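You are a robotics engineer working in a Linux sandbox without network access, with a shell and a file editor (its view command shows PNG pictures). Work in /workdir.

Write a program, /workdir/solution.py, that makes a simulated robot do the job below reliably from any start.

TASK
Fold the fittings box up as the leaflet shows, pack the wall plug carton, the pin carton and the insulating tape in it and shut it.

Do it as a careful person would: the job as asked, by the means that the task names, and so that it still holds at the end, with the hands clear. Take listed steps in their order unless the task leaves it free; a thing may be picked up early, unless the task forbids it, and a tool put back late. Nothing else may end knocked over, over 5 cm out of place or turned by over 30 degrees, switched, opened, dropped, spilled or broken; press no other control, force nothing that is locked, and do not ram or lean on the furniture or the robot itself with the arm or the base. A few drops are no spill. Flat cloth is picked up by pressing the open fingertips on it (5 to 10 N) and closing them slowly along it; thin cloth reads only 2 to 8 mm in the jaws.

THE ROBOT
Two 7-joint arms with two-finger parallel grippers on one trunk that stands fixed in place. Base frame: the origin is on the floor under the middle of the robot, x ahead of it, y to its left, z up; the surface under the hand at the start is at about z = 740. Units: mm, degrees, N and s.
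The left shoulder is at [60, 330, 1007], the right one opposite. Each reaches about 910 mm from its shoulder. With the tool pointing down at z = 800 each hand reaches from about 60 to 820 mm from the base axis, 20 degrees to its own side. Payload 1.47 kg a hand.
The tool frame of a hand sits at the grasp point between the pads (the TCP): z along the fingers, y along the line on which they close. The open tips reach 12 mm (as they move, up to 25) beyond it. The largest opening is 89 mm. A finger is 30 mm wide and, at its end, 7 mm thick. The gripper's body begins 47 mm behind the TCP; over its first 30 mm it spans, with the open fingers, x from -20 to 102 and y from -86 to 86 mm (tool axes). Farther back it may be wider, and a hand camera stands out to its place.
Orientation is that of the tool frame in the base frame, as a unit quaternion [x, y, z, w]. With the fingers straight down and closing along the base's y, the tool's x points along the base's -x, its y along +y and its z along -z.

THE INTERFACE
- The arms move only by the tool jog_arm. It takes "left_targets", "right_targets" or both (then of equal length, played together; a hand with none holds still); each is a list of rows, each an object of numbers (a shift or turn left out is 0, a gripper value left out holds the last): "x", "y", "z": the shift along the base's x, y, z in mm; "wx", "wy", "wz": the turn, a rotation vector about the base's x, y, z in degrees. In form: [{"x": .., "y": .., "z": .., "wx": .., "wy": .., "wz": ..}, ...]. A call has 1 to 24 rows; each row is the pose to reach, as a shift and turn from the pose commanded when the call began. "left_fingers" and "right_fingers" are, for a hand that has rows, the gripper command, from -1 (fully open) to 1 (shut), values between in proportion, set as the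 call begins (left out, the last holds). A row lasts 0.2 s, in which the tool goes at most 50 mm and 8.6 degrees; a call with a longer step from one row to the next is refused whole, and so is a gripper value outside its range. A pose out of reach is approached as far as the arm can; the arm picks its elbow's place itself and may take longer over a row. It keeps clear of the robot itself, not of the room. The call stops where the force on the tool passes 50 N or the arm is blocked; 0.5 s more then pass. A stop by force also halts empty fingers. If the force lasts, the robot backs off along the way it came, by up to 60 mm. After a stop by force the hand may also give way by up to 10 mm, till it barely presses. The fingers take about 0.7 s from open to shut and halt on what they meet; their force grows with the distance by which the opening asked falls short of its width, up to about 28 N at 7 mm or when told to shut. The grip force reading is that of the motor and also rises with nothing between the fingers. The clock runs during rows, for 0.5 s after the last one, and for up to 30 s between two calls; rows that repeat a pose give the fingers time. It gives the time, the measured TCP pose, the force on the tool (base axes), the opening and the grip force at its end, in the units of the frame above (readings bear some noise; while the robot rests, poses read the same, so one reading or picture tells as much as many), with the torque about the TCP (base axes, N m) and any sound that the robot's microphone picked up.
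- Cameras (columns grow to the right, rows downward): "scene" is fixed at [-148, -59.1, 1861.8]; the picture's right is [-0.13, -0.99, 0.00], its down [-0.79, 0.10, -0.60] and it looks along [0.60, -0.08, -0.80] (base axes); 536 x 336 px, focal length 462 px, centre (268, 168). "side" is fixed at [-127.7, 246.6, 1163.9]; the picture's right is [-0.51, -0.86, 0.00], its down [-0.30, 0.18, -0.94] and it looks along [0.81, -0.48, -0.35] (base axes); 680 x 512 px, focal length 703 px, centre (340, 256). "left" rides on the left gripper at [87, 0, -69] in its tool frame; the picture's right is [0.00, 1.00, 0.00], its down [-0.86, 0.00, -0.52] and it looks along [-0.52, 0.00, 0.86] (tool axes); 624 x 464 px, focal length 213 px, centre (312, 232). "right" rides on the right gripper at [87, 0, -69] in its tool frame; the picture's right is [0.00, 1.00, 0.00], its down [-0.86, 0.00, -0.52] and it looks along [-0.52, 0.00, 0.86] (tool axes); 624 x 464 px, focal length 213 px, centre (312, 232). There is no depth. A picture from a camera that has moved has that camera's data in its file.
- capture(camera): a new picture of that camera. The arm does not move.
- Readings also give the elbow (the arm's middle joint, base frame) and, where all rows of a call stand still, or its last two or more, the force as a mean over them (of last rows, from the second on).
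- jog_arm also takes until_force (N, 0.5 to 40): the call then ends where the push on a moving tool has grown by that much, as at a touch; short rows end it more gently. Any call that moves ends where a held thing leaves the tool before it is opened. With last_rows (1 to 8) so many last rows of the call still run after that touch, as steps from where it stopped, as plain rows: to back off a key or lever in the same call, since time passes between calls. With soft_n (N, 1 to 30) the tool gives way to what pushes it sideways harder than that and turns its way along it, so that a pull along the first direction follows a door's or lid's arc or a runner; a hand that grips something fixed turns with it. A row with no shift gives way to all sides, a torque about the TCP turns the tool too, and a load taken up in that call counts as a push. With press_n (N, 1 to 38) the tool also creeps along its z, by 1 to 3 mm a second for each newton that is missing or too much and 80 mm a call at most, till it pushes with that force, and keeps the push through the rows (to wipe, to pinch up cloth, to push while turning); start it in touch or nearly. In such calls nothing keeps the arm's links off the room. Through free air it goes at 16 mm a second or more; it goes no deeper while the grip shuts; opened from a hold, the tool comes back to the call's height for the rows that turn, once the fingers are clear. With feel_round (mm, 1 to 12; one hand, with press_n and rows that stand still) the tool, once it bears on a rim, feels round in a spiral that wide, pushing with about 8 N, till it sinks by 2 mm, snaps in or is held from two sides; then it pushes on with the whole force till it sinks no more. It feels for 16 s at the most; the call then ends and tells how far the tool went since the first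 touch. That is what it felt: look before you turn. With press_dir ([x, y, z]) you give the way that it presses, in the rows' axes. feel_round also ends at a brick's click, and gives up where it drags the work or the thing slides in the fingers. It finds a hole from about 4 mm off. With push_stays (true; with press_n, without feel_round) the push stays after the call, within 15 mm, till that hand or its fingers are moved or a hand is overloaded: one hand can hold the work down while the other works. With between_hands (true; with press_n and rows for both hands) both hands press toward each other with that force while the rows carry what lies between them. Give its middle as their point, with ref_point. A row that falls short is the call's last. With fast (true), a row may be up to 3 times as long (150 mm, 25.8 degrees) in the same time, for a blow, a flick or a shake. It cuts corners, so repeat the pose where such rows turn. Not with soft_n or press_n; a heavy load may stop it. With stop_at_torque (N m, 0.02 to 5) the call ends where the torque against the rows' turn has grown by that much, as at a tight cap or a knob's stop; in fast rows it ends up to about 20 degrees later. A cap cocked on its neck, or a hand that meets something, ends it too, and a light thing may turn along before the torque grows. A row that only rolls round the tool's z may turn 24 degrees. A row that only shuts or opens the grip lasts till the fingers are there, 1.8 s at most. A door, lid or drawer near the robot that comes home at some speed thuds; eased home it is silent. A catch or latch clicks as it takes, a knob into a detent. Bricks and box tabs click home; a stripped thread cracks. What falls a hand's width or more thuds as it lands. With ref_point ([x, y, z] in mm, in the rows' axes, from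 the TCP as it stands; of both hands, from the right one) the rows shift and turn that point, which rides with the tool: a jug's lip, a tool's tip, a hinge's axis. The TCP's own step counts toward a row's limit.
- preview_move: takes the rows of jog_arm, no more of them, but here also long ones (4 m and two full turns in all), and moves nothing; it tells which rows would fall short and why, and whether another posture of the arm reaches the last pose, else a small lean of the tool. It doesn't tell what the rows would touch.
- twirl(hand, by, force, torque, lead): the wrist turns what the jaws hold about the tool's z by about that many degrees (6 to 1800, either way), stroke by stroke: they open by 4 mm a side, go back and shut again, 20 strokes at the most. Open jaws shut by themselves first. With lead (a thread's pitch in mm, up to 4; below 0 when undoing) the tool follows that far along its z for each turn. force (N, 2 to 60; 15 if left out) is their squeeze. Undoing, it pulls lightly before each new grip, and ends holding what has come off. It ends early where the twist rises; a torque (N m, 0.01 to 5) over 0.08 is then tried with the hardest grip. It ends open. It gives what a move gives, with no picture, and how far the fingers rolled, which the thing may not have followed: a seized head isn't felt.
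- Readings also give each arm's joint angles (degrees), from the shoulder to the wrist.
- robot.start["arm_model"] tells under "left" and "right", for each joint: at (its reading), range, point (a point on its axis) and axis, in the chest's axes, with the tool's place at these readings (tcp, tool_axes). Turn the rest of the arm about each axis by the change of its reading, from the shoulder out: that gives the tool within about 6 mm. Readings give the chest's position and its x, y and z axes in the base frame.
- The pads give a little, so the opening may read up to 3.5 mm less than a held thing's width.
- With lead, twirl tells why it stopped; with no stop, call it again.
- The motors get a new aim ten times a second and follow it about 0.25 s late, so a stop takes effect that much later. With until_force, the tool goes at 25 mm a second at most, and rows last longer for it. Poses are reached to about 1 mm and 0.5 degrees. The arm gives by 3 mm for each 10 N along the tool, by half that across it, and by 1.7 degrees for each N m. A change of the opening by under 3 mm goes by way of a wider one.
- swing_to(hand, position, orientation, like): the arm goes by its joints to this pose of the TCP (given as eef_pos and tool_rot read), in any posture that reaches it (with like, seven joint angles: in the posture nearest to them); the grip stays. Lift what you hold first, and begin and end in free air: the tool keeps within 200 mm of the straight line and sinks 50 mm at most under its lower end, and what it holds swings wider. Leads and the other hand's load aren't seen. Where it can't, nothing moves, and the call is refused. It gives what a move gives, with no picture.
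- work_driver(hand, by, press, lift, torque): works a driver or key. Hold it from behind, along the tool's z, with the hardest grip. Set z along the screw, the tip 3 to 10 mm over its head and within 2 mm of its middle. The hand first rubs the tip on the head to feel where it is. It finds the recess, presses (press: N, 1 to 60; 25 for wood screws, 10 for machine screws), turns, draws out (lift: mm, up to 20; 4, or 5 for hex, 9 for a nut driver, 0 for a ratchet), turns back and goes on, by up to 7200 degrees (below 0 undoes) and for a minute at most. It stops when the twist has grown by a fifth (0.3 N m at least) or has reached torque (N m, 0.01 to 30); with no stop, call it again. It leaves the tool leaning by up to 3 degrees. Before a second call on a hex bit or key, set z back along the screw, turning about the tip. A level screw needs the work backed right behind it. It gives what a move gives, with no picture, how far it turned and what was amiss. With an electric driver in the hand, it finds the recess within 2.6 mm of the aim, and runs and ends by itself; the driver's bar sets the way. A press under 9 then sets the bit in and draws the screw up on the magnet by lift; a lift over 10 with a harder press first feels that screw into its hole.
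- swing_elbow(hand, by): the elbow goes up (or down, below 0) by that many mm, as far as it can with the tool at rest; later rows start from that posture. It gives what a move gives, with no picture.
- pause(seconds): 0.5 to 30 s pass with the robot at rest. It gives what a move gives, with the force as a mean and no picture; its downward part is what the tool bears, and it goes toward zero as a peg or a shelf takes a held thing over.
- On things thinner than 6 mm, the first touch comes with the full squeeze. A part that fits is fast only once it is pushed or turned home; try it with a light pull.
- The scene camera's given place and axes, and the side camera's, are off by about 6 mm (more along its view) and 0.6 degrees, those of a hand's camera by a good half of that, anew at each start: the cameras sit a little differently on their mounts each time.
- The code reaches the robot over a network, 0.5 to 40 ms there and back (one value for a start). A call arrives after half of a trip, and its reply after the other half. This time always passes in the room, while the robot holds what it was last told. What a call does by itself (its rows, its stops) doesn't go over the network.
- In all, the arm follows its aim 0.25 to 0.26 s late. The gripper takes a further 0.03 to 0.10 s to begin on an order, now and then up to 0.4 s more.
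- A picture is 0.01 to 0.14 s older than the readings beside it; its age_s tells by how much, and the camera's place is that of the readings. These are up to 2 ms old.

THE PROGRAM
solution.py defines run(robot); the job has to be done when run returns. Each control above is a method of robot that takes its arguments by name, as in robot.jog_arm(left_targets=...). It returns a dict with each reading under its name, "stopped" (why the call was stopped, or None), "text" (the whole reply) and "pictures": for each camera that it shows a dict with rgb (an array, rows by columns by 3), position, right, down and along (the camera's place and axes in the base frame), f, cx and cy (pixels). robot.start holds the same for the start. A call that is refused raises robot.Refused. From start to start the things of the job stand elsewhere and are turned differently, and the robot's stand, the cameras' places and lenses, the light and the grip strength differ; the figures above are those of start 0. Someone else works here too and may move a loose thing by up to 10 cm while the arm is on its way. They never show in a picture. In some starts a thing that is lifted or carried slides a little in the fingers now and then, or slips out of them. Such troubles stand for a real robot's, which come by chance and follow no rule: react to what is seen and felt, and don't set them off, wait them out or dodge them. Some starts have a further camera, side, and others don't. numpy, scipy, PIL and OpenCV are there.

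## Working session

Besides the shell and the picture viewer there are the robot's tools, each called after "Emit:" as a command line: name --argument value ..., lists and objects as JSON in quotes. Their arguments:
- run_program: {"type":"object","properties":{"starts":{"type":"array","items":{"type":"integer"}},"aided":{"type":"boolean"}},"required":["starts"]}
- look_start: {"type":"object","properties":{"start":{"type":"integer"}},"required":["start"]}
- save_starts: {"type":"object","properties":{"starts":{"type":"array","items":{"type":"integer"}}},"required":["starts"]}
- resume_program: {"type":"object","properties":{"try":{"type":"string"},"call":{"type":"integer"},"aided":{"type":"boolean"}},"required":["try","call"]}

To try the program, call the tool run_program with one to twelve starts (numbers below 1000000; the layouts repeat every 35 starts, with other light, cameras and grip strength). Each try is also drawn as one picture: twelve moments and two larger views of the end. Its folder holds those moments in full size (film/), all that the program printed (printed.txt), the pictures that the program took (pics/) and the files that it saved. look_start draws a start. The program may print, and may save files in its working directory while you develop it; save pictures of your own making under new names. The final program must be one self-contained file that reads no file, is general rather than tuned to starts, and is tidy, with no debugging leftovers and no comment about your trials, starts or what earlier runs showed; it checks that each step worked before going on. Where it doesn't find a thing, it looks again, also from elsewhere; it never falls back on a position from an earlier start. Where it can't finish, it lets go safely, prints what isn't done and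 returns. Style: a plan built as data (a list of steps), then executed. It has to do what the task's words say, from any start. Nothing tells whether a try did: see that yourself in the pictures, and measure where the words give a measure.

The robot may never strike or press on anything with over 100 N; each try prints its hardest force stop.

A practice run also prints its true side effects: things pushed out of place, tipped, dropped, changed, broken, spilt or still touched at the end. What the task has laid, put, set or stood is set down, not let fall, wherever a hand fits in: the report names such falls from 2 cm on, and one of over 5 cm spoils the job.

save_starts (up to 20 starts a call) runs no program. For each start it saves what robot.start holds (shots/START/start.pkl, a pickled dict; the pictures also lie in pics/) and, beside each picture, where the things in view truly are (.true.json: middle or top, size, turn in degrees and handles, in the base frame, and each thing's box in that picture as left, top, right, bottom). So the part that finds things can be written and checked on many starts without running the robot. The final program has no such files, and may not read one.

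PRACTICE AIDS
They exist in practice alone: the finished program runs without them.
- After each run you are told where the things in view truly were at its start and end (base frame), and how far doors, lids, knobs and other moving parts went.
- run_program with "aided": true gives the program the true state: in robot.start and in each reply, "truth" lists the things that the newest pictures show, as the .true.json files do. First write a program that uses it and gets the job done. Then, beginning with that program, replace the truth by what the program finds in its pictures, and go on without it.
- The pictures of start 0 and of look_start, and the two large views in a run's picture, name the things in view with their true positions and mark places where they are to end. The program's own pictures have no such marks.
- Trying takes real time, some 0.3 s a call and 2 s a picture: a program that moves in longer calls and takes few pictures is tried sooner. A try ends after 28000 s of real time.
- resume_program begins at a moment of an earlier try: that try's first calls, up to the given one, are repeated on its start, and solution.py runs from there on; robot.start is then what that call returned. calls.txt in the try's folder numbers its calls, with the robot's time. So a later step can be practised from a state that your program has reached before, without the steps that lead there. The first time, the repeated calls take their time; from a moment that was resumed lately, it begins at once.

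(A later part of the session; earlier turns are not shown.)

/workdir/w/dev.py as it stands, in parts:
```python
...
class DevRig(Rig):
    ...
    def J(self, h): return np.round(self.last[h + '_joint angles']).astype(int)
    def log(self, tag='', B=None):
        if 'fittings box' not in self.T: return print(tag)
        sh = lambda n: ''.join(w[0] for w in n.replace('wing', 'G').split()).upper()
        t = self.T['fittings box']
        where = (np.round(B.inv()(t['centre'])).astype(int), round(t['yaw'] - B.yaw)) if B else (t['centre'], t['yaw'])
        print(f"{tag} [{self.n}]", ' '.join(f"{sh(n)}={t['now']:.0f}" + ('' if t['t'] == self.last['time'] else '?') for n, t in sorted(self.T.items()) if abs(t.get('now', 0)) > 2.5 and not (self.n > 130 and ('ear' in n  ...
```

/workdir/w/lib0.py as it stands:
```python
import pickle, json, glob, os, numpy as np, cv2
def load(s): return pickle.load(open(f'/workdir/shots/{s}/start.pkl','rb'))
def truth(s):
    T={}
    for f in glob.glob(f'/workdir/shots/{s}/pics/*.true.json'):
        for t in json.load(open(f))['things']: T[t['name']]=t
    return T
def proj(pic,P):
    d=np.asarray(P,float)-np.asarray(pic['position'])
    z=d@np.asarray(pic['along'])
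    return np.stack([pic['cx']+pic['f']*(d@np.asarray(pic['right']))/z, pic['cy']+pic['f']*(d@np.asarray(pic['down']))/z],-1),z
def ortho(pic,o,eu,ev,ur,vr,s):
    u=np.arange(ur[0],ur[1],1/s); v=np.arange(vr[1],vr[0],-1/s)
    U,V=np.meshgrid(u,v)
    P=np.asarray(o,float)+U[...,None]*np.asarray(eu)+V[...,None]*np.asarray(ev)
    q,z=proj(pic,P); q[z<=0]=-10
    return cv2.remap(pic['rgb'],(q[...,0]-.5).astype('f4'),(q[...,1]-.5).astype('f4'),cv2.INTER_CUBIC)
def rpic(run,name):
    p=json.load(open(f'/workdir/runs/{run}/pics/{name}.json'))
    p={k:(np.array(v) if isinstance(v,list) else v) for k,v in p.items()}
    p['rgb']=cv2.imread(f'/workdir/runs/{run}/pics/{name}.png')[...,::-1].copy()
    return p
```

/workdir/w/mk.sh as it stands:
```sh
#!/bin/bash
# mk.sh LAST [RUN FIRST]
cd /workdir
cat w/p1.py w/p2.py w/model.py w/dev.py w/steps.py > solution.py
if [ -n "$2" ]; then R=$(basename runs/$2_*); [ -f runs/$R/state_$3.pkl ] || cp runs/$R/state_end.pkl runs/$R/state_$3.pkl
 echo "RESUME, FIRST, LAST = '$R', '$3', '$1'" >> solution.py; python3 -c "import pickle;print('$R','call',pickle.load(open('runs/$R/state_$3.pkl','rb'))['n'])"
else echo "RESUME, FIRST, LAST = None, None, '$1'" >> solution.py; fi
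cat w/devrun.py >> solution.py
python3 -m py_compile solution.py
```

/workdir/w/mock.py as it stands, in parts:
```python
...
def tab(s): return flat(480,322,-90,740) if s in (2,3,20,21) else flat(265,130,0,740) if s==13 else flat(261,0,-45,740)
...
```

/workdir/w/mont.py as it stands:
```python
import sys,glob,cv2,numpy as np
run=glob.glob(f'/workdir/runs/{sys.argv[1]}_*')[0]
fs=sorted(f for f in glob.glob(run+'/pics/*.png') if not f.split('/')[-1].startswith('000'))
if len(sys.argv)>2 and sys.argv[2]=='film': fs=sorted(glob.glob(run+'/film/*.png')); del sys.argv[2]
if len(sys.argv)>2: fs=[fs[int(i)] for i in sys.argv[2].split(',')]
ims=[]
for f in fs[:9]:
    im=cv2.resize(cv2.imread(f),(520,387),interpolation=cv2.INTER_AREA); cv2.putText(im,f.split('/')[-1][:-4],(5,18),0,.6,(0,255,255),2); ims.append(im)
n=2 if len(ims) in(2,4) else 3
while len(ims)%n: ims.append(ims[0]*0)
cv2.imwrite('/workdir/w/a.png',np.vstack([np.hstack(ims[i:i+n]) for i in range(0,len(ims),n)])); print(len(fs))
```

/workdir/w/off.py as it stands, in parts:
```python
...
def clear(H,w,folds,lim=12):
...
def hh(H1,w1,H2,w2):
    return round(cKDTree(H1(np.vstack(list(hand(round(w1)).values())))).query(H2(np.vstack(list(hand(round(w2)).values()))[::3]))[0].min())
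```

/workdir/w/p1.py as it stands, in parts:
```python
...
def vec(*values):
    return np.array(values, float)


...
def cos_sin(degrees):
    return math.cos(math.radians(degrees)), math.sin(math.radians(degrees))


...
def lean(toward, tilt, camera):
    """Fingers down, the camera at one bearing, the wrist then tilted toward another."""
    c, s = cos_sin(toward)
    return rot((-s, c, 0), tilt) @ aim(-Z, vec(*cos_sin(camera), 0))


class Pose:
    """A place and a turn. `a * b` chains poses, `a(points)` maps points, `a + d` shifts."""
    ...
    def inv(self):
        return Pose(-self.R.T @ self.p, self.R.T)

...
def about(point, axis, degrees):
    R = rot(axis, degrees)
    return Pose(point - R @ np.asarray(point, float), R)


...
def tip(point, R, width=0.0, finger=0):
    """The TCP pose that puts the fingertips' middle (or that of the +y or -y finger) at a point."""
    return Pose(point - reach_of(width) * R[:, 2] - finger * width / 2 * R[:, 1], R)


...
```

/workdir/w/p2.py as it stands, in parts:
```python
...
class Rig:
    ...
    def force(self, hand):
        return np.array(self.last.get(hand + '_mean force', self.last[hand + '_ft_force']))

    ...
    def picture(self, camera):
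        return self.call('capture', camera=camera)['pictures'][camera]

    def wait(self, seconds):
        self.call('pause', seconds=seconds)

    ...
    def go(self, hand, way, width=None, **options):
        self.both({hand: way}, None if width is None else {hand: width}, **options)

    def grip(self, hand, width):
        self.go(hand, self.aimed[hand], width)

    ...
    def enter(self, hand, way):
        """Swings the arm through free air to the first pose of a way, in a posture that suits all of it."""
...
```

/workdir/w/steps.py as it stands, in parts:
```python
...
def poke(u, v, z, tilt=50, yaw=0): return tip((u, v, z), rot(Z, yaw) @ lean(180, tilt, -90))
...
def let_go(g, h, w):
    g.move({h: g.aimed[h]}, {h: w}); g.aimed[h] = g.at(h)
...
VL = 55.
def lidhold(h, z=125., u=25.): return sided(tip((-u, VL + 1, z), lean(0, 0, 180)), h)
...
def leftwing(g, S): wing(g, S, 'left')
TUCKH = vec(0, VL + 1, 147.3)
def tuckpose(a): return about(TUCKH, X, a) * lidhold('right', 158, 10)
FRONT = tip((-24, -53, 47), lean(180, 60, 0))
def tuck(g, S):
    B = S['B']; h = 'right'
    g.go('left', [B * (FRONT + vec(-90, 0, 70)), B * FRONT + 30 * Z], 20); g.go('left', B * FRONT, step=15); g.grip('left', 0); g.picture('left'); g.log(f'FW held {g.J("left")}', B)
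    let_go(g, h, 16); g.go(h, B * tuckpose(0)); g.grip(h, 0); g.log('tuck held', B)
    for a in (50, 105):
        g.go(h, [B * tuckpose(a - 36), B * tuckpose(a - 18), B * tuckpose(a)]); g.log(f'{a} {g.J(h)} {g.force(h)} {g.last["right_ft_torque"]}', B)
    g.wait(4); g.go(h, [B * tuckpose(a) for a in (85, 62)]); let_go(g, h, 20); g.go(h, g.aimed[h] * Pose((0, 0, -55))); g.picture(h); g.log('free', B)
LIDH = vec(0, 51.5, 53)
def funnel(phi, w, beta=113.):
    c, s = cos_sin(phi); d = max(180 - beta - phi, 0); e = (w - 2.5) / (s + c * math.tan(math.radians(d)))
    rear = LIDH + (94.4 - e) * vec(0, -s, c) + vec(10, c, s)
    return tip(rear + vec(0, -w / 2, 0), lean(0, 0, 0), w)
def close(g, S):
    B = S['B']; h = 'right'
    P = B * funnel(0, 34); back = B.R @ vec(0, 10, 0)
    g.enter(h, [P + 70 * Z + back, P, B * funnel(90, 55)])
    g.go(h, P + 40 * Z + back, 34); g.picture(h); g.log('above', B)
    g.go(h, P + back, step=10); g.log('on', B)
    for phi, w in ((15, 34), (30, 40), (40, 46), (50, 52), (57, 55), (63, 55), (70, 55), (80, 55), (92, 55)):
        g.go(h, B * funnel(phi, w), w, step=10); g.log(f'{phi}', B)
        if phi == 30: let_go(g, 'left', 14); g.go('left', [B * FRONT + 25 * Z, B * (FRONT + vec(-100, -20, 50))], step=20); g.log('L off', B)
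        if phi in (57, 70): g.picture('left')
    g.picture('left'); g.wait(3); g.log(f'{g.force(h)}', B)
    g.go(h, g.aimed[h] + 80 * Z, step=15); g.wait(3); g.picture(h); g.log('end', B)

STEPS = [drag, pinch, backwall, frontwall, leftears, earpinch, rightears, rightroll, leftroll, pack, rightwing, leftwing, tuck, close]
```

Emit:
resume_program --try "037_start27" --call 233 --aided true

```text
start 27: the program ran to its end; ended at 399 s after 36 calls; force stops 0; side effects: none; picture: runs/038_start27/film.png
truly, at the start (base frame, mm): fittings box middle [538.0, -137.0, 741.0], turned -51.0 degrees; wall plug carton middle [522.0, 113.0, 749.0], turned -44.0 degrees; fittings box inside top [541.0, -135.0, 742.0], turned -51.0 degrees; pin carton middle [876.0, -188.0, 748.0], turned 31.0 degrees; insulating tape middle [551.0, 251.0, 748.0], turned -9.0 degrees; fittings box front wall middle [480.0, -184.0, 741.0], turned to 0.0 degrees (shut 90.0, open 0.0); fittings box left front ear middle [419.0, -105.0, 741.0], turned to -0.0 degrees (shut 90.0, open 0.0); fittings box left outer wall middle [471.0, -54.0, 741.0], turned to -0.0 degrees (shut 90.0, open 0.0); fittings box left wall top middle [453.0, -32.0, 741.0], turned to -0.0 degrees (shut 90.0, open 0.0); fittings box right front ear middle [543.0, -260.0, 741.0], turned to -0.0 degrees (shut 90.0, open 0.0); fittings box left inner wall middle [436.0, -10.0, 741.0], turned to -0.0 degrees (shut 90.0, open 0.0); fittings box right outer wall middle [604.0, -221.0, 741.0], turned to -0.0 degrees (shut 90.0, open 0.0); fittings box back wall middle [596.0, -91.0, 741.0], turned to -0.0 degrees (shut 90.0, open 0.0); fittings box left back ear middle [532.0, -14.0, 741.0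], turned to 0.0 degrees (shut 90.0, open 0.0); fittings box right wall top middle [622.0, -243.0, 741.0], turned to -0.0 degrees (shut 90.0, open 0.0); fittings box right back ear middle [656.0, -169.0, 741.0], turned to 0.0 degrees (shut 90.0, open 0.0)
truly, at the end (base frame, mm): fittings box middle [446.0, -95.0, 741.0], turned -80.0 degrees; wall plug carton middle [441.0, -68.0, 751.0], turned 10.0 degrees; fittings box inside top [450.0, -94.0, 742.0], turned -80.0 degrees; pin carton middle [446.0, -129.0, 750.0], turned 11.0 degrees; insulating tape middle [439.0, -76.0, 768.0], turned -17.0 degrees; fittings box tuck flap middle [465.0, -92.0, 898.0], turned to 58.5 degrees (shut 90.0, open 0.0); fittings box lid middle [489.0, -87.0, 840.0], turned to 2.9 degrees (shut 90.0, open 0.0); fittings box right lid wing middle [482.0, -159.0, 840.0], turned to 99.1 degrees (shut 90.0, open 0.0); fittings box left wall top middle [433.0, -17.0, 793.0], turned to 90.2 degrees (shut 90.0, open 0.0); fittings box left lid wing middle [459.0, -22.0, 840.0], turned to 99.4 degrees (shut 90.0, open 0.0); fittings box left front ear middle [405.0, -22.0, 766.0], turned to 89.4 degrees (shut 90.0, open 0.0); fittings box left outer wall middle [432.0, -15.0, 767.0], turned to 89.5 degrees (shut 90.0, open 0.0); fittings box left inner wall middle [433.0, -20.0, 768.0], turned to 89.0 degrees (shut 90.0, open 0.0); fittings box right wall top middle [460.0, -173.0, 793.0], turned to 93.5 degrees (shut 90.0, open 0.0); fittings box back wall middle [493.0, -87.0, 767.0], turned to 91.5 degrees (shut 90.0, open 0.0); fittings box right inner wall middle [459.0, -170.0, 767.0], turned to 85.7 degrees (shut 90.0, open 0.0)
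truly, parts that move: fittings box front wall turns from 90 (shut) to 0 (open) degrees: 0 at the start, 0 to 88.6 on the way, 88.5 at the end; fittings box left front ear turns from 90 (shut) to 0 (open) degrees: -0 at the start, -0 to 89.4 on the way, 89.4 at the end; fittings box left outer wall turns from 90 (shut) to 0 (open) degrees: -0 at the start, -0 to 89.5 on the way, 89.5 at the end; fittings box left wall top turns from 90 (shut) to 0 (open) degrees: -0 at the start, -0 to 90.3 on the way, 90.2 at the end; fittings box right front ear turns from 90 (shut) to 0 (open) degrees: -0 at the start, -0 to 89.4 on the way, 89.4 at the end; fittings box left inner wall turns from 90 (shut) to 0 (open) degrees: -0 at the start, -0 to 89 on the way, 89 at the end; fittings box right outer wall turns from 90 (shut) to 0 (open) degrees: -0 at the start, -0 to 89.8 on the way, 89.5 at the end; fittings box back wall turns from 90 (shut) to 0 (open) degrees: -0 at the start, -0 to 91.5 on the way, 91.5 at the end
== tuck call 233
FW held [  24   22   11  133  120   41 -158] [237] BW=86 FW=86 LLG=100 L=4 RLG=99 | [-1  1  2] 0 1 F [2 0 1] [-1  0  0] w 2.6 2.0
tuck held [240] BW=86 FW=88 LLG=100 RLG=99 TF=3 | [-1 -2  1] 0 0 F [0 0 1] [0 0 0] w 2.5 1.9
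50 [109  16 -69 150  35 -22  89] [-1.6 -1.3  2.1] [0.06, 0.02, 0.08] [241] BW=86 FW=88 LLG=100 RLG=99 TF=53 | [-1 -3  2] 0 0 F [1 1 2] [-2 -1  2] w 2.5 1.9
105 [ 86  79 -39 134  60 -84 132] [-0.4 -1.4  4.2] [0.11, -0.08, 0.0] [242] BW=86? FW=88 LLG=100 RLG=99 TF=109 | [-1 -3  1] 0 0 F [1 1 0] [ 0 -1  4] w 2.5 1.9
free [247] BW=86 FW=89 LLG=100 RLG=99 TF=62 | [-1 -3  1] 0 0 F [ 0  0 -1] [ 0 -1 -1] w 2.3 19.9
== close call 247
above [250] BW=84 FW=88 LLG=100 RLG=99 TF=46 | [-1 -3  1] 0 0 F [1 1 2] [-1  0  0] w 1.9 33.9
on [251] BW=84 FW=88 LLG=100 RLG=99 TF=48 | [-1 -3  1] 0 0 F [0 0 0] [-1  0  0] w 1.9 33.9
15 [252] BW=89 FW=88 LLG=100 L=9 RLG=99 TF=43 | [-1 -3  1] 0 0 F [0 0 0] [1 1 6] w 2.4 35.8
30 [253] BW=89? FW=89 LLG=100 L=15 RLG=99 TF=42 | [-1 -3  1] 0 0 F [ 0 -1  1] [ 1 -1 16] w 2.4 43.3
L off [255] BW=92 FW=89 LLG=100 L=17 RLG=99 TF=40 | [-1 -3  1] 0 0 F [ 0  0 -1] [ 0 -1 14] w 13.9 44.2
40 [256] BW=92 FW=89? LLG=99 RLG=99 TF=71 | [ -1 -28   1] 0 0 F [1 0 0] [1 0 3] w 13.9 46.5
50 [257] BW=92 FW=89 LLG=99 RLG=99 TF=86 | [ -3 -26   1] 0 0 F [1 0 0] [1 1 3] w 13.9 53.2
57 [258] BW=92 FW=89 LLG=99 RLG=99 TF=89 | [ -3 -26   1] 0 0 F [0 0 0] [-1  0 11] w 13.9 55.3
63 [260] BW=92 FW=89 LLG=99 RLG=99 TF=89 | [ -3 -26   1] 0 0 F [-1  0  0] [-1  0 16] w 13.9 55.3
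70 [261] BW=92 FW=88 LLG=99 L=5 RLG=99 TF=88 | [ -3 -26   2] 0 2 F [ 1 -1  0] [-2  2 21] w 13.9 55.3
80 [263] BW=92 FW=88 LLG=99 L=5 RLG=99 TF=88 | [ -3 -26   1] 0 0 F [0 0 0] [ 3  2 27] w 13.9 56.1
92 [264] BW=92 FW=88 LLG=99 L=7 RLG=99 TF=88 | [ -3 -26   2] 0 1 F [ 0  0 -1] [-2  1 40] w 13.9 56.1
[-1.6  1.3 40.5] [266] BW=92 FW=88 LLG=99 L=7 RLG=99 TF=88 | [ -2 -26   1] 0 1 F [0 0 0] [-2  1 41] w 13.9 56.1
end [269] BW=92 FW=88? LLG=99 L=3 RLG=99 TF=58 | [ -2 -37   1] 0 0 F [0 0 0] [0 0 0] w 13.9 54.6
== end call 269
```

```bash
cd /workdir; python3 w/mont.py 038 1,2,3,4; ls runs/038*/pics runs/038*/film; tail -26 runs/038*/calls.txt | head -8
```

```text
4
runs/038_start27/film:
00_279s.png
01_296s.png
02_296s.png
03_315s.png
04_338s.png
05_338s.png
06_357s.png
07_357s.png
08_376s.png
09_399s.png
10_399s.png
11_399s.png

runs/038_start27/pics:
279_left.json
279_left.png
290_right.json
290_right.png
294_right.json
294_right.png
303_left.json
303_left.png
306_left.json
306_left.png
309_left.json
309_left.png
314_right.json
314_right.png
244 370.0 s jog_arm
245 371.4 s jog_arm
246 372.3 s jog_arm
247 372.3 s capture
248 375.8 s swing_to
249 376.6 s jog_arm
250 376.6 s capture
251 378.0 s jog_arm
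```

View /workdir/w/a.png

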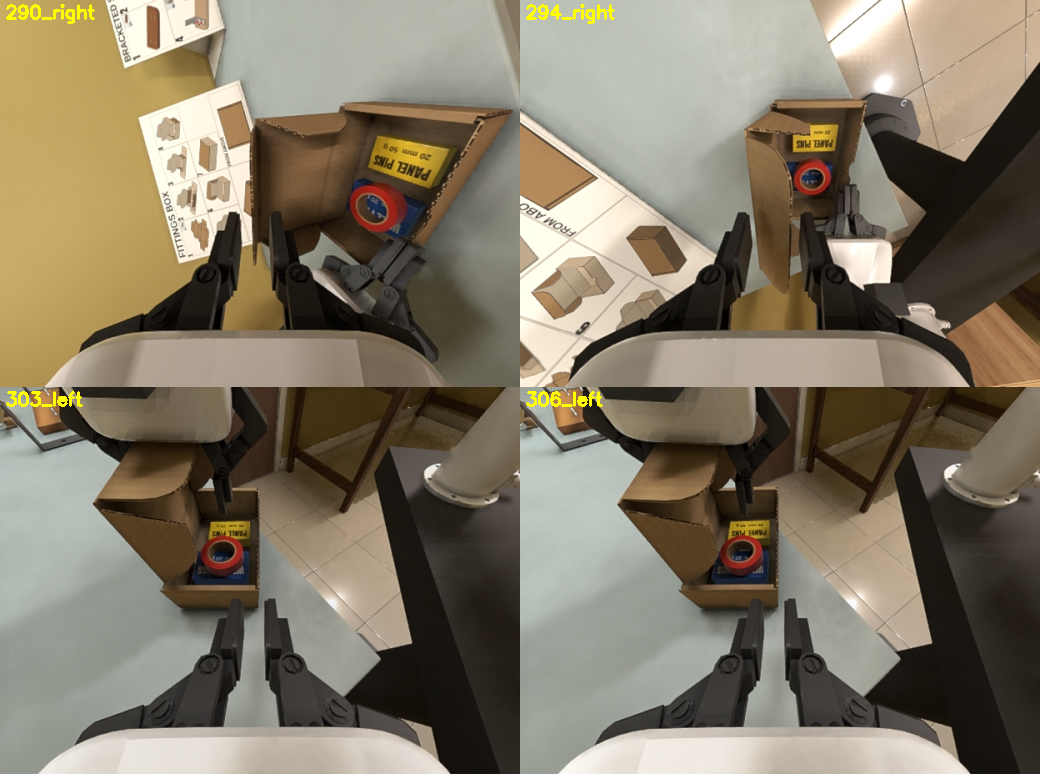

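```bash
cd /workdir/w; python3 - <<'E'
s=open('steps.py').read()
s=s.replace("""    P = B * funnel(0, 34); back = B.R @ vec(0, 10, 0)
    g.enter(h, [P + 70 * Z + back, P, B * funnel(90, 55)])
""","""    P = B * funnel(-4, 34); back = B.R @ vec(0, 11, 0)
    g.go(h, g.aimed[h] + B.R @ vec(0, -25, 60))
    g.enter(h, [P + 90 * Z + back, P, B * funnel(90, 55)])
""")
s=s.replace("g.go(h, P + back, step=10); g.log('on', B)","g.go(h, P + back + 12 * Z, step=10); g.log('touch', B); g.go(h, P + back * .5, step=10); g.log('on', B)")
s=s.replace("for phi, w in ((15, 34),","for phi, w in ((5, 34), (15, 34),")
s=s.replace("""        g.go(h, B * funnel(phi, w), w, step=10); g.log(f'{phi}', B)
""","""        g.go(h, B * funnel(phi, w), w, step=10); g.log(f'{phi}', B)
        if np.linalg.norm(g.force(h)) > 14: return
""")
open('steps.py','w').write(s)
E
./mk.sh close 038 close
```

```text
038_start27 call 247
```

Emit:
resume_program --try "038_start27" --call 247 --aided true

```text
start 27: the program ran to its end; ended at 391 s after 17 calls; force stops 0; side effects: fit box lid is still touched; fit box flap is still touched; picture: runs/039_start27/film.png
truly, at the start (base frame, mm): fittings box middle [538.0, -137.0, 741.0], turned -51.0 degrees; wall plug carton middle [522.0, 113.0, 749.0], turned -44.0 degrees; fittings box inside top [541.0, -135.0, 742.0], turned -51.0 degrees; pin carton middle [876.0, -188.0, 748.0], turned 31.0 degrees; insulating tape middle [551.0, 251.0, 748.0], turned -9.0 degrees; fittings box front wall middle [480.0, -184.0, 741.0], turned to 0.0 degrees (shut 90.0, open 0.0); fittings box left front ear middle [419.0, -105.0, 741.0], turned to -0.0 degrees (shut 90.0, open 0.0); fittings box left outer wall middle [471.0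, -54.0, 741.0], turned to -0.0 degrees (shut 90.0, open 0.0); fittings box left wall top middle [453.0, -32.0, 741.0], turned to -0.0 degrees (shut 90.0, open 0.0); fittings box right front ear middle [543.0, -260.0, 741.0], turned to -0.0 degrees (shut 90.0, open 0.0); fittings box left inner wall middle [436.0, -10.0, 741.0], turned to -0.0 degrees (shut 90.0, open 0.0); fittings box right outer wall middle [604.0, -221.0, 741.0], turned to -0.0 degrees (shut 90.0, open 0.0); fittings box back wall middle [596.0, -91.0, 741.0], turned to -0.0 degrees (shut 90.0, open 0.0); fittings box left back ear middle [532.0, -14.0, 741.0], turned to 0.0 degrees (shut 90.0, open 0.0); fittings box right wall top middle [622.0, -243.0, 741.0], turned to -0.0 degrees (shut 90.0, open 0.0); fittings box right back ear middle [656.0, -169.0, 741.0], turned to 0.0 degrees (shut 90.0, open 0.0)
truly, at the end (base frame, mm): fittings box middle [453.0, -92.0, 748.0], turned -81.0 degrees; wall plug carton middle [462.0, -62.0, 756.0], turned 7.0 degrees; fittings box inside top [457.0, -92.0, 748.0], turned -81.0 degrees; pin carton middle [467.0, -123.0, 756.0], turned 7.0 degrees; insulating tape middle [475.0, -68.0, 772.0], turned -20.0 degrees; fittings box lid middle [501.0, -85.0, 839.0], turned to 15.6 degrees (shut 90.0, open 0.0); fittings box tuck flap middle [472.0, -89.0, 881.0], turned to 94.1 degrees (shut 90.0, open 0.0); fittings box right lid wing middle [493.0, -157.0, 838.0], turned to 99.2 degrees (shut 90.0, open 0.0); fittings box back wall middle [504.0, -85.0, 767.0], turned to 90.9 degrees (shut 90.0, open 0.0); fittings box right wall top middle [473.0, -169.0, 799.0], turned to 93.6 degrees (shut 90.0, open 0.0); fittings box left lid wing middle [472.0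, -19.0, 838.0], turned to 99.5 degrees (shut 90.0, open 0.0); fittings box front wall middle [410.0, -99.0, 781.0], turned to 91.4 degrees (shut 90.0, open 0.0); fittings box right inner wall middle [468.0, -167.0, 774.0], turned to 85.6 degrees (shut 90.0, open 0.0); fittings box right outer wall middle [469.0, -172.0, 774.0], turned to 89.5 degrees (shut 90.0, open 0.0); fittings box left wall top middle [449.0, -13.0, 800.0], turned to 90.2 degrees (shut 90.0, open 0.0); fittings box left front ear middle [419.0, -18.0, 776.0], turned to 89.4 degrees (shut 90.0, open 0.0)
truly, parts that move: fittings box front wall turns from 90 (shut) to 0 (open) degrees: 0 at the start, 0 to 91.5 on the way, 91.4 at the end; fittings box left front ear turns from 90 (shut) to 0 (open) degrees: -0 at the start, -0 to 89.4 on the way, 89.4 at the end; fittings box left outer wall turns from 90 (shut) to 0 (open) degrees: -0 at the start, -0 to 89.5 on the way, 89.5 at the end; fittings box left wall top turns from 90 (shut) to 0 (open) degrees: -0 at the start, -0 to 90.2 on the way, 90.2 at the end; fittings box right front ear turns from 90 (shut) to 0 (open) degrees: -0 at the start, -0 to 89.4 on the way, 89.4 at the end; fittings box left inner wall turns from 90 (shut) to 0 (open) degrees: -0 at the start, -0 to 89 on the way, 89 at the end; fittings box right outer wall turns from 90 (shut) to 0 (open) degrees: -0 at the start, -0 to 89.5 on the way, 89.5 at the end; fittings box back wall turns from 90 (shut) to 0 (open) degrees: -0 at the start, -0 to 91.5 on the way, 90.9 at the end
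== close call 247
above [251] BW=86 FW=89 LLG=100 RLG=99 TF=62 | [-1 -3  1] 0 0 F [0 0 0] [ 0 -1  0] w 1.9 34.0
touch [252] BW=86 FW=89 LLG=100 RLG=99 TF=95 | [-1 -3  1] 0 0 F [0 0 1] [0 0 1] w 1.9 34.0
on [253] BW=85 FW=89 LLG=100 L=7 RLG=99 TF=115 | [-1 -3  1] 0 0 F [ 1 -1  0] [-1  1  6] w 1.9 34.2
5 [254] BW=85 FW=89 LLG=100 L=19 RLG=99 TF=115 | [-1 -3  1] 0 0 F [1 0 0] [-1 -1  5] w 1.9 34.0
15 [255] BW=85 FW=89 LLG=100 L=28 RLG=99 TF=115 | [-1 -3  1] 0 0 F [ 1 -1 -1] [-1 -1  4] w 1.9 34.5
30 [256] BW=87 FW=89 LLG=100 L=22 RLG=99 TF=94 | [-1 -3  1] 0 0 F [0 1 0] [0 1 2] w 1.9 55.2
L off [258] BW=92 FW=92 LLG=100 L=14 RLG=99 TF=115 | [ -3 -30  12] -1 13 F [0 0 0] [0 2 7] w 14.1 44.7
40 [259] BW=91 FW=92? LLG=100 L=3 RLG=99 TF=91 | [ -3 -31   3] -1 2 F [1 0 0] [-1  0  0] w 14.1 46.6
50 [260] BW=91 FW=91 LLG=100 L=4 RLG=99 TF=95 | [ -3 -30   3] -1 2 F [0 0 0] [0 1 0] w 14.1 51.5
57 [261] BW=91 FW=91 LLG=100 L=13 RLG=99 TF=95 | [ -3 -30   8] -1 8 F [0 0 0] [0 0 8] w 14.1 55.1
63 [263] BW=91 FW=91 LLG=100 L=14 RLG=99 TF=95 | [ -3 -30   8] -1 8 F [ 0  0 -1] [ 1  1 12] w 14.1 55.1
70 [264] BW=91 FW=91 LLG=100 L=16 RLG=99 TF=94 | [ -3 -30   8] -1 9 F [0 0 1] [ 2  0 18] w 14.1 55.9
== end call 264
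```

```bash
cd /workdir/w; python3 - <<'E'
s=open('steps.py').read()
a=s.index('TUCKH = '); b=s.index('STEPS = [')
s=s[:a]+'''TUCKH = vec(0, VL + 1, 147.3)
def tuckpose(a): return about(TUCKH, X, a) * lidhold('right', 158, 0)
STOP = poke(3, 66, 38, 58, -18)
def tuck(g, S):
    B = S['B']; h = 'right'
    way = [B * (STOP + d) for d in (vec(-190, 10, 90), vec(-130, 30, 20), vec(0, 12, 0), 0)]
    g.enter('left', way); g.go('left', way[:-1], 0); g.go('left', way[-1], step=10); g.picture('left'); g.log(f'stop {g.J("left")}', B)
    let_go(g, h, 16); g.go(h, B * tuckpose(0)); g.grip(h, 0); g.log('tuck held', B)
    for a in (50, 105):
        g.go(h, [B * tuckpose(a - 36), B * tuckpose(a - 18), B * tuckpose(a)]); g.log(f'{a} {g.J(h)} {g.force(h)} {g.last["right_ft_torque"]}', B)
    g.wait(4); g.go(h, [B * tuckpose(a) for a in (85, 62)]); let_go(g, h, 20); g.go(h, g.aimed[h] * Pose((0, 0, -55))); g.picture(h); g.log('free', B)
LIDH = vec(0, 52, 53)
def arc(r, a): c, s = cos_sin(a); return LIDH + r * vec(0, -s, c)
def funnel(a, r=85.): return tip(arc(r, a), lean(-90, np.interp(a, (25, 80), (0, 25)), 0), 36, 1)
def close(g, S):
    B = S['B']; h = 'right'
    P = B * funnel(12)
    g.go(h, g.aimed[h] + B.R @ vec(0, -25, 60))
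    g.enter(h, [P + 90 * Z, P, B * funnel(50), B * funnel(86)])
    g.go(h, P + 50 * Z, 36); g.picture(h); g.log('above', B)
    for a in (12, 25, 40, 55, 70, 78, 86):
        g.go(h, [B * funnel(a - 7), B * funnel(a)] if a > 12 else P, step=10); g.log(f'{a}', B)
        if np.linalg.norm(g.force(h)) > 14: return
    g.picture('left')
    Q = lambda a, p=0: B * tip(arc(57, a), lean(-90, p, 0), 58, -1)
    g.go(h, Q(70), 58, step=10); g.log('wide', B)
    for a in (80, 88, 92):
        g.go(h, Q(a, -3), step=10); g.log(f'{a}', B)
    g.picture('left'); g.wait(4); g.log(f'{g.force(h)}', B)
    g.go(h, g.aimed[h] + 80 * Z, step=15); g.go('left', B * (STOP + vec(-100, 30, 60))); g.wait(3); g.picture(h); g.picture('left'); g.log('end', B)

'''+s[b:]
open('steps.py','w').write(s)
E
python3 -c "
exec(open('/workdir/w/off.py').read()); exec(open('/workdir/w/steps.py').read())
print(funnel(12).p, funnel(12).R[:,1], clear(STOP,0,{'front':88,'back':86,'left outer':90,'left top':90,'left inner':90,'left wing':100,'right wing':100, 'left back ear':90}), [hh(STOP,0,funnel(a),36) for a in (12,50,86)], hh(STOP,0,tuckpose(0),0))"
./mk.sh close 037 tuck
```

```text
[  0.   52.3 159.4] [ 0. -1.  0.] {'fin/back': 0, 'fin/lid': 1, 'link/back': 10, 'link/lid': 2, 'body/lid': 0, 'body/tuck': 5, 'body/left wing': 1} [21, 32, 54] 41
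037_start27 call 233
```

```bash
cd /workdir/w; python3 -c "
exec(open('/workdir/w/off.py').read()); exec(open('/workdir/w/steps.py').read())
F={'front':88,'back':86,'left outer':90,'left top':90,'left inner':90,'left wing':100,'right wing':100, 'left back ear':90}
for v,z,t,y in ((66,38,58,-28),(65,36,64,-26),(65,36,66,-22),(64,36,60,-35)):
    S=poke(3,v,z,t,y); print(v,z,t,y,clear(S,0,F,16), [hh(S,0,funnel(a),36) for a in (12,50,86)], S(0,0,-247))"
```

```text
66 38 58 -28 {'fin/back': -1, 'fin/lid': 2, 'link/lid': 7, 'body/lid': 2, 'body/tuck': 13, 'body/left wing': 12} [20, 37, 54] [-200.1  174.   181.8]
65 36 64 -26 {'fin/back': -1, 'fin/lid': 3, 'link/back': 14, 'link/lid': 9, 'body/lid': 4, 'body/left wing': 11} [30, 42, 55] [-216.2  171.9  154.9]
65 36 66 -22 {'fin/back': 0, 'fin/lid': 2, 'link/table': 15, 'link/back': 12, 'link/lid': 7, 'body/back': 15, 'body/lid': 2, 'body/left wing': 7} [33, 41, 55] [-226.8  157.8  146.3]
64 36 60 -35 {'fin/back': -1, 'fin/lid': 2, 'link/lid': 10, 'body/lid': 7} [24, 41, 55] [-189.5  198.8  171.7]
```

```bash
cd /workdir/w; sed -i 's/^STOP = poke(3, 66, 38, 58, -18)/STOP = poke(0, 66, 36, 64, -24)/' steps.py; ./mk.sh close 037 tuck
```

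```text
037_start27 call 233
```

Emit:
resume_program --try "037_start27" --call 233 --aided true

```text
start 27: the program ran to its end; ended at 406 s after 37 calls; force stops 0; side effects: none; picture: runs/040_start27/film.png
truly, at the start (base frame, mm): fittings box middle [538.0, -137.0, 741.0], turned -51.0 degrees; wall plug carton middle [522.0, 113.0, 749.0], turned -44.0 degrees; fittings box inside top [541.0, -135.0, 742.0], turned -51.0 degrees; pin carton middle [876.0, -188.0, 748.0], turned 31.0 degrees; insulating tape middle [551.0, 251.0, 748.0], turned -9.0 degrees; fittings box front wall middle [480.0, -184.0, 741.0], turned to 0.0 degrees (shut 90.0, open 0.0); fittings box left front ear middle [419.0, -105.0, 741.0], turned to -0.0 degrees (shut 90.0, open 0.0); fittings box left outer wall middle [471.0, -54.0, 741.0], turned to -0.0 degrees (shut 90.0, open 0.0); fittings box left wall top middle [453.0, -32.0, 741.0], turned to -0.0 degrees (shut 90.0, open 0.0); fittings box right front ear middle [543.0, -260.0, 741.0], turned to -0.0 degrees (shut 90.0, open 0.0); fittings box left inner wall middle [436.0, -10.0, 741.0], turned to -0.0 degrees (shut 90.0, open 0.0); fittings box right outer wall middle [604.0, -221.0, 741.0], turned to -0.0 degrees (shut 90.0, open 0.0); fittings box back wall middle [596.0, -91.0, 741.0], turned to -0.0 degrees (shut 90.0, open 0.0); fittings box left back ear middle [532.0, -14.0, 741.0], turned to 0.0 degrees (shut 90.0, open 0.0); fittings box right wall top middle [622.0, -243.0, 741.0], turned to -0.0 degrees (shut 90.0, open 0.0); fittings box right back ear middle [656.0, -169.0, 741.0], turned to 0.0 degrees (shut 90.0, open 0.0)
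truly, at the end (base frame, mm): fittings box middle [478.0, -90.0, 741.0], turned -80.0 degrees; wall plug carton middle [472.0, -63.0, 751.0], turned 10.0 degrees; pin carton middle [477.0, -125.0, 750.0], turned 11.0 degrees; insulating tape middle [469.0, -71.0, 768.0], turned -17.0 degrees; fittings box tuck flap middle [429.0, -99.0, 844.0], turned to 55.3 degrees (shut 90.0, open 0.0); fittings box lid middle [487.0, -89.0, 822.0], turned to 50.8 degrees (shut 90.0, open 0.0); fittings box right lid wing middle [487.0, -159.0, 808.0], turned to 99.2 degrees (shut 90.0, open 0.0); fittings box left lid wing middle [463.0, -22.0, 808.0], turned to 99.4 degrees (shut 90.0, open 0.0); fittings box front wall middle [427.0, -99.0, 766.0], turned to 84.1 degrees (shut 90.0, open 0.0); fittings box right wall top middle [492.0, -168.0, 793.0], turned to 93.6 degrees (shut 90.0, open 0.0); fittings box left wall top middle [464.0, -13.0, 793.0], turned to 90.2 degrees (shut 90.0, open 0.0); fittings box left outer wall middle [463.0, -10.0, 767.0], turned to 89.5 degrees (shut 90.0, open 0.0); fittings box back wall middle [525.0, -82.0, 767.0], turned to 91.5 degrees (shut 90.0, open 0.0); fittings box right front ear middle [462.0, -173.0, 767.0], turned to 89.4 degrees (shut 90.0, open 0.0); fittings box right inner wall middle [491.0, -165.0, 767.0], turned to 85.6 degrees (shut 90.0, open 0.0); fittings box left front ear middle [434.0, -18.0, 767.0], turned to 89.4 degrees (shut 90.0, open 0.0)
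truly, parts that move: fittings box front wall turns from 90 (shut) to 0 (open) degrees: 0 at the start, 0 to 84.2 on the way, 84.1 at the end; fittings box left front ear turns from 90 (shut) to 0 (open) degrees: -0 at the start, -0 to 89.4 on the way, 89.4 at the end; fittings box left outer wall turns from 90 (shut) to 0 (open) degrees: -0 at the start, -0 to 89.5 on the way, 89.5 at the end; fittings box left wall top turns from 90 (shut) to 0 (open) degrees: -0 at the start, -0 to 90.2 on the way, 90.2 at the end; fittings box right front ear turns from 90 (shut) to 0 (open) degrees: -0 at the start, -0 to 89.4 on the way, 89.4 at the end; fittings box left inner wall turns from 90 (shut) to 0 (open) degrees: -0 at the start, -0 to 89 on the way, 89 at the end; fittings box right outer wall turns from 90 (shut) to 0 (open) degrees: -0 at the start, -0 to 89.4 on the way, 89.4 at the end; fittings box back wall turns from 90 (shut) to 0 (open) degrees: -0 at the start, -0 to 91.5 on the way, 91.5 at the end
== tuck call 233
  posture left [  3.  28.  -4. 110.  64.  81. 130.] cost 66
stop [ 17  48   5  94  75  63 133] [237] BW=86 FW=84? LLG=100 L=3 RLG=99 | [-1  1  1] 0 0 F [ 2  0 -1] [-2 -1  0] w 0.0 2.0
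tuck held [240] BW=86 FW=84? LLG=100 RLG=99 | [ 0 -1  1] 0 0 F [0 0 0] [0 0 0] w 0.0 1.9
50 [117  28 -87 151 -11 -19 134] [-0.8 -1.2  3.2] [0.08, 0.09, 0.06] [241] BW=86 FW=84? LLG=100 RLG=99 TF=52 | [0 0 1] 0 0 F [ 1 -1  1] [-1 -1  3] w 0.0 1.9
105 [108  98 -50 137  69 -58 146] [ 0.3 -0.3  0.9] [0.0, 0.02, 0.02] [242] BW=86 FW=84? LLG=100 RLG=99 TF=107 | [-1  0  1] 0 0 F [ 0  0 -1] [0 0 1] w 0.0 1.9
free [247] BW=86 FW=84? LLG=100 RLG=99 TF=61 | [-1 -1  1] 0 0 F [0 1 0] [0 0 1] w 0.0 19.9
== close call 247
above [251] BW=86 FW=84? LLG=100 RLG=99 TF=61 | [-1 -1  1] 0 0 F [ 0 -1  0] [1 1 0] w 0.0 36.0
12 [252] BW=86 FW=84? LLG=100 RLG=99 TF=115 | [-1 -1  1] 0 0 F [1 0 0] [-1  0  4] w 0.0 36.4
25 [253] BW=86 FW=84? LLG=100 L=15 RLG=99 TF=115 | [-1 -1  1] 0 0 F [ 0 -1 -1] [-2  1  7] w 0.0 36.4
40 [254] BW=86 FW=84? LLG=100 L=31 RLG=99 TF=115 | [-1  0  1] 0 0 F [2 0 0] [-4  0  6] w 0.0 37.0
55 [255] BW=86 FW=84 LLG=100 L=46 RLG=99 TF=115 | [-1  1  1] 0 0 F [2 1 0] [-4  0  4] w 0.0 36.3
70 [256] BW=86 FW=84 LLG=100 L=60 RLG=99 TF=115 | [-2  2  1] 0 0 F [4 1 0] [-3 -2  2] w 0.0 36.3
78 [257] BW=86 FW=84 LLG=100 L=68 RLG=99 TF=115 | [-2  2  1] 0 0 F [4 1 0] [-4  0  1] w 0.0 36.3
86 [258] BW=86 FW=84 LLG=100 L=75 RLG=99 TF=115 | [-2  2  1] 0 0 F [4 1 0] [-2  1  2] w 0.0 36.3
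wide [260] BW=87 FW=84 LLG=100 L=72 RLG=99 TF=68 | [-1 -5  1] 0 0 F [0 0 0] [0 0 2] w 0.0 58.5
80 [261] BW=87 FW=84 LLG=99 L=82 RLG=99 TF=63 | [-1 -5  1] 0 0 F [0 0 0] [ 0 -1  1] w 0.0 58.5
88 [262] BW=87 FW=84 LLG=99 L=88 RLG=99 TF=38 | [-1 -5  1] 0 0 F [0 0 0] [ 0 -1  5] w 0.0 59.4
92 [263] BW=92 FW=84 LLG=99 L=85 RLG=99 TF=35 | [-1 -5  1] 0 0 F [ 0 -1  1] [1 1 6] w 0.0 59.6
[1.4 0.1 5.6] [265] BW=92 FW=84 LLG=99 L=85 RLG=99 TF=35 | [-1 -5  1] 0 0 F [0 0 0] [1 0 6] w 0.0 59.6
end [270] BW=92 FW=84 LLG=99 L=51 RLG=99 TF=55 | [-1 -5  1] 0 0 F [0 0 0] [0 0 0] w 0.0 58.6
== end call 270
```

```bash
cd /workdir/w; python3 - <<'E'
s=open('steps.py').read()
a=s.index("    Q = lambda a, p=0"); b=s.index("    g.picture('left'); g.wait(4); g.log(f'{g.force(h)}', B)")
s=s[:a]+'''def shut(g, S):
    B = S['B']; h = 'right'
    Q = lambda r, a, p: B * tip(arc(r, a), lean(-90, p, 0), 36, -1)
    for r, a, p in ((57, 73, 18), (59, 78, 10), (61, 83, 2), (62, 87, -4), (62, 91, -8)):
        g.go(h, Q(r, a, p), step=10); g.log(f'{a}', B)
'''+s[b:]
s=s.replace("tuck, close]","tuck, close, shut]")
open('steps.py','w').write(s)
E
./mk.sh shut 040 close
```

```text
040_start27 call 247
```

Emit:
resume_program --try "040_start27" --call 247 --aided true

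```text
start 27: the program ran to its end; ended at 408 s after 26 calls; force stops 0; side effects: none; picture: runs/041_start27/film.png
truly, at the start (base frame, mm): fittings box middle [538.0, -137.0, 741.0], turned -51.0 degrees; wall plug carton middle [522.0, 113.0, 749.0], turned -44.0 degrees; fittings box inside top [541.0, -135.0, 742.0], turned -51.0 degrees; pin carton middle [876.0, -188.0, 748.0], turned 31.0 degrees; insulating tape middle [551.0, 251.0, 748.0], turned -9.0 degrees; fittings box front wall middle [480.0, -184.0, 741.0], turned to 0.0 degrees (shut 90.0, open 0.0); fittings box left front ear middle [419.0, -105.0, 741.0], turned to -0.0 degrees (shut 90.0, open 0.0); fittings box left outer wall middle [471.0, -54.0, 741.0], turned to -0.0 degrees (shut 90.0, open 0.0); fittings box left wall top middle [453.0, -32.0, 741.0], turned to -0.0 degrees (shut 90.0, open 0.0); fittings box right front ear middle [543.0, -260.0, 741.0], turned to -0.0 degrees (shut 90.0, open 0.0); fittings box left inner wall middle [436.0, -10.0, 741.0], turned to -0.0 degrees (shut 90.0, open 0.0); fittings box right outer wall middle [604.0, -221.0, 741.0], turned to -0.0 degrees (shut 90.0, open 0.0); fittings box back wall middle [596.0, -91.0, 741.0], turned to -0.0 degrees (shut 90.0, open 0.0); fittings box left back ear middle [532.0, -14.0, 741.0], turned to 0.0 degrees (shut 90.0, open 0.0); fittings box right wall top middle [622.0, -243.0, 741.0], turned to -0.0 degrees (shut 90.0, open 0.0); fittings box right back ear middle [656.0, -169.0, 741.0], turned to 0.0 degrees (shut 90.0, open 0.0)
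truly, at the end (base frame, mm): fittings box middle [481.0, -88.0, 741.0], turned -80.0 degrees; wall plug carton middle [475.0, -61.0, 751.0], turned 10.0 degrees; pin carton middle [481.0, -122.0, 750.0], turned 11.0 degrees; insulating tape middle [473.0, -69.0, 768.0], turned -17.0 degrees; fittings box lid middle [484.0, -87.0, 791.0], turned to 94.6 degrees (shut 90.0, open 0.0); fittings box left wall top middle [467.0, -10.0, 793.0], turned to 90.2 degrees (shut 90.0, open 0.0); fittings box right wall top middle [495.0, -165.0, 793.0], turned to 93.6 degrees (shut 90.0, open 0.0); fittings box tuck flap middle [437.0, -96.0, 766.0], turned to 84.4 degrees (shut 90.0, open 0.0); fittings box front wall middle [431.0, -97.0, 766.0], turned to 84.1 degrees (shut 90.0, open 0.0); fittings box left lid wing middle [471.0, -19.0, 772.0], turned to 99.5 degrees (shut 90.0, open 0.0); fittings box left outer wall middle [467.0, -8.0, 767.0], turned to 89.4 degrees (shut 90.0, open 0.0); fittings box left inner wall middle [467.0, -13.0, 768.0], turned to 89.0 degrees (shut 90.0, open 0.0); fittings box right lid wing middle [496.0, -156.0, 772.0], turned to 99.2 degrees (shut 90.0, open 0.0); fittings box back wall middle [530.0, -79.0, 767.0], turned to 87.9 degrees (shut 90.0, open 0.0); fittings box right front ear middle [465.0, -171.0, 767.0], turned to 89.3 degrees (shut 90.0, open 0.0); fittings box right inner wall middle [495.0, -162.0, 767.0], turned to 85.6 degrees (shut 90.0, open 0.0)
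truly, parts that move: fittings box front wall turns from 90 (shut) to 0 (open) degrees: 0 at the start, 0 to 84.2 on the way, 84.1 at the end; fittings box left front ear turns from 90 (shut) to 0 (open) degrees: -0 at the start, -0 to 89.4 on the way, 89.3 at the end; fittings box left outer wall turns from 90 (shut) to 0 (open) degrees: -0 at the start, -0 to 89.4 on the way, 89.4 at the end; fittings box left wall top turns from 90 (shut) to 0 (open) degrees: -0 at the start, -0 to 90.2 on the way, 90.2 at the end; fittings box right front ear turns from 90 (shut) to 0 (open) degrees: -0 at the start, -0 to 89.3 on the way, 89.3 at the end; fittings box left inner wall turns from 90 (shut) to 0 (open) degrees: -0 at the start, -0 to 89 on the way, 89 at the end; fittings box right outer wall turns from 90 (shut) to 0 (open) degrees: -0 at the start, -0 to 89.4 on the way, 89.4 at the end; fittings box back wall turns from 90 (shut) to 0 (open) degrees: -0 at the start, -0 to 87.9 on the way, 87.9 at the end
== close call 247
above [251] BW=86 FW=84? LLG=100 RLG=99 TF=61 | [-1 -1  1] 0 0 F [ 0 -1  0] [-1  0  0] w 0.0 36.0
12 [252] BW=86 FW=84? LLG=100 L=3 RLG=99 TF=115 | [-1 -1  1] 0 0 F [1 1 0] [-1  0  6] w 0.0 36.6
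25 [253] BW=86 FW=84? LLG=100 L=15 RLG=99 TF=115 | [-1 -1  1] 0 0 F [0 0 1] [-2  1  8] w 0.0 36.6
40 [254] BW=86 FW=84? LLG=100 L=31 RLG=99 TF=115 | [-1  0  1] 0 0 F [2 1 1] [-4  0  7] w 0.0 36.6
55 [255] BW=86 FW=84 LLG=100 L=46 RLG=99 TF=115 | [-2  1  1] 0 0 F [4 1 0] [-3 -1  4] w 0.0 36.4
70 [256] BW=86 FW=84 LLG=100 L=60 RLG=99 TF=115 | [-2  2  1] 0 0 F [3 0 0] [-3 -2  1] w 0.0 36.4
78 [257] BW=86 FW=84 LLG=100 L=68 RLG=99 TF=115 | [-2  2  1] 0 0 F [3 2 0] [-3  0  2] w 0.0 36.4
86 [258] BW=86 FW=84 LLG=100 L=75 RLG=99 TF=115 | [-2  2  1] 0 0 F [2 1 0] [-2  0  1] w 0.0 36.4
== shut call 259
73 [260] BW=86 FW=84 LLG=100 L=76 RLG=99 TF=110 | [-2  0  1] 0 0 F [2 0 1] [-1  0  2] w 0.0 36.9
78 [261] BW=87 FW=84 LLG=100 L=80 RLG=99 TF=105 | [-2  0  1] 0 0 F [0 0 0] [-1  0  3] w 0.0 37.4
83 [262] BW=88 FW=84 LLG=100 L=85 RLG=99 TF=91 | [-2  0  1] 0 0 F [1 0 0] [-2  0  3] w 0.0 37.6
  stopped: stopped in row 1 (right hand): the held thing left the tool; the commanded pose is now the measured one
87 [265] BW=88 FW=84 LLG=100 L=91 RLG=99 TF=87 | [-2 -2  1] 0 0 F [ 0 -1  0] [0 1 1] w 0.0 35.9
91 [266] BW=88 FW=84 LLG=100 L=95 RLG=99 TF=84 | [-2 -2  1] 0 0 F [0 0 0] [0 0 4] w 0.0 35.9
[-0.1 -0.4  3.1] [268] BW=88 FW=84 LLG=100 L=95 RLG=99 TF=84 | [-2 -2  1] 0 0 F [0 0 0] [0 0 3] w 0.0 35.9
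end [273] BW=88 FW=84 LLG=100 L=95 RLG=99 TF=84 | [-2 -2  1] 0 0 F [0 0 0] [0 0 0] w 0.0 35.9
== end call 273
```

```bash
cd /workdir; cp w/steps.py w/steps_041.py; python3 w/mont.py 041; ls runs/041*/pics runs/041*/film
```

```text
6
runs/041_start27/film:
00_350s.png
01_350s.png
02_372s.png
03_372s.png
04_372s.png
05_372s.png
06_393s.png
07_393s.png
08_393s.png
09_393s.png
10_408s.png
11_408s.png

runs/041_start27/pics:
292_right.json
292_right.png
296_right.json
296_right.png
304_left.json
304_left.png
313_left.json
313_left.png
318_right.json
318_right.png
319_left.json
319_left.png
```

View /workdir/w/a.png

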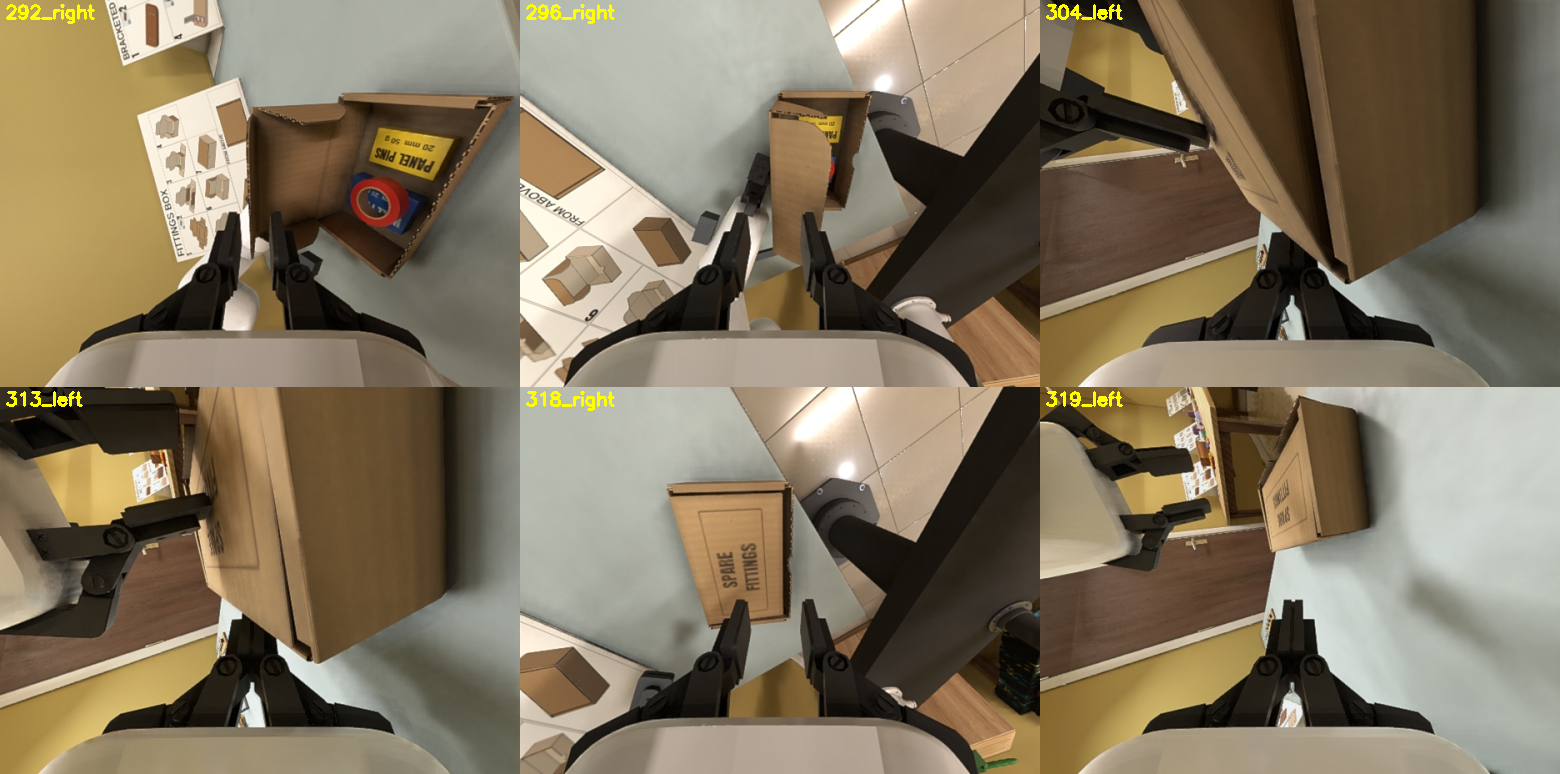

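```bash
cd /workdir/w; cat > v0.py <<'E'
exec(open('/workdir/w/mock.py').read())
ims=[]
for n in (0,2,5,13,23,31):
    st=load(n); row=[cv2.resize(st['pictures'][c]['rgb'],(390,290),interpolation=cv2.INTER_AREA) for c in ('scene','left','right')]
    ims.append(np.hstack(row))
cv2.imwrite('a.png',np.vstack(ims)[...,::-1])
print(st['pictures']['left'].keys())
for n in range(35):
    T=truth(n); Tb=tab(n); lf=T.get('box leaflet')
    print(n,[k for k in T if 'box' not in k and 'carton' not in k and 'tape' not in k][:3], lf and (np.round(Tb.inv()(lf['centre'])),lf['size'],lf['yaw']), T['fittings box']['centre'][2]) if n in (0,1,2,3,13,20) else 0
E
python3 v0.py
```

```text
dict_keys(['position', 'right', 'down', 'along', 'f', 'cx', 'cy', 'age_s', 'rgb'])
0 [] None 741.0
1 [] None 741.0
2 ['wide washer'] None 741.0
3 ['wide washer'] None 741.0
13 [] (array([343., 478., 133.]), [420.0, 193.0, 265.0], -1.0) 741.0
20 [] None 741.0
```

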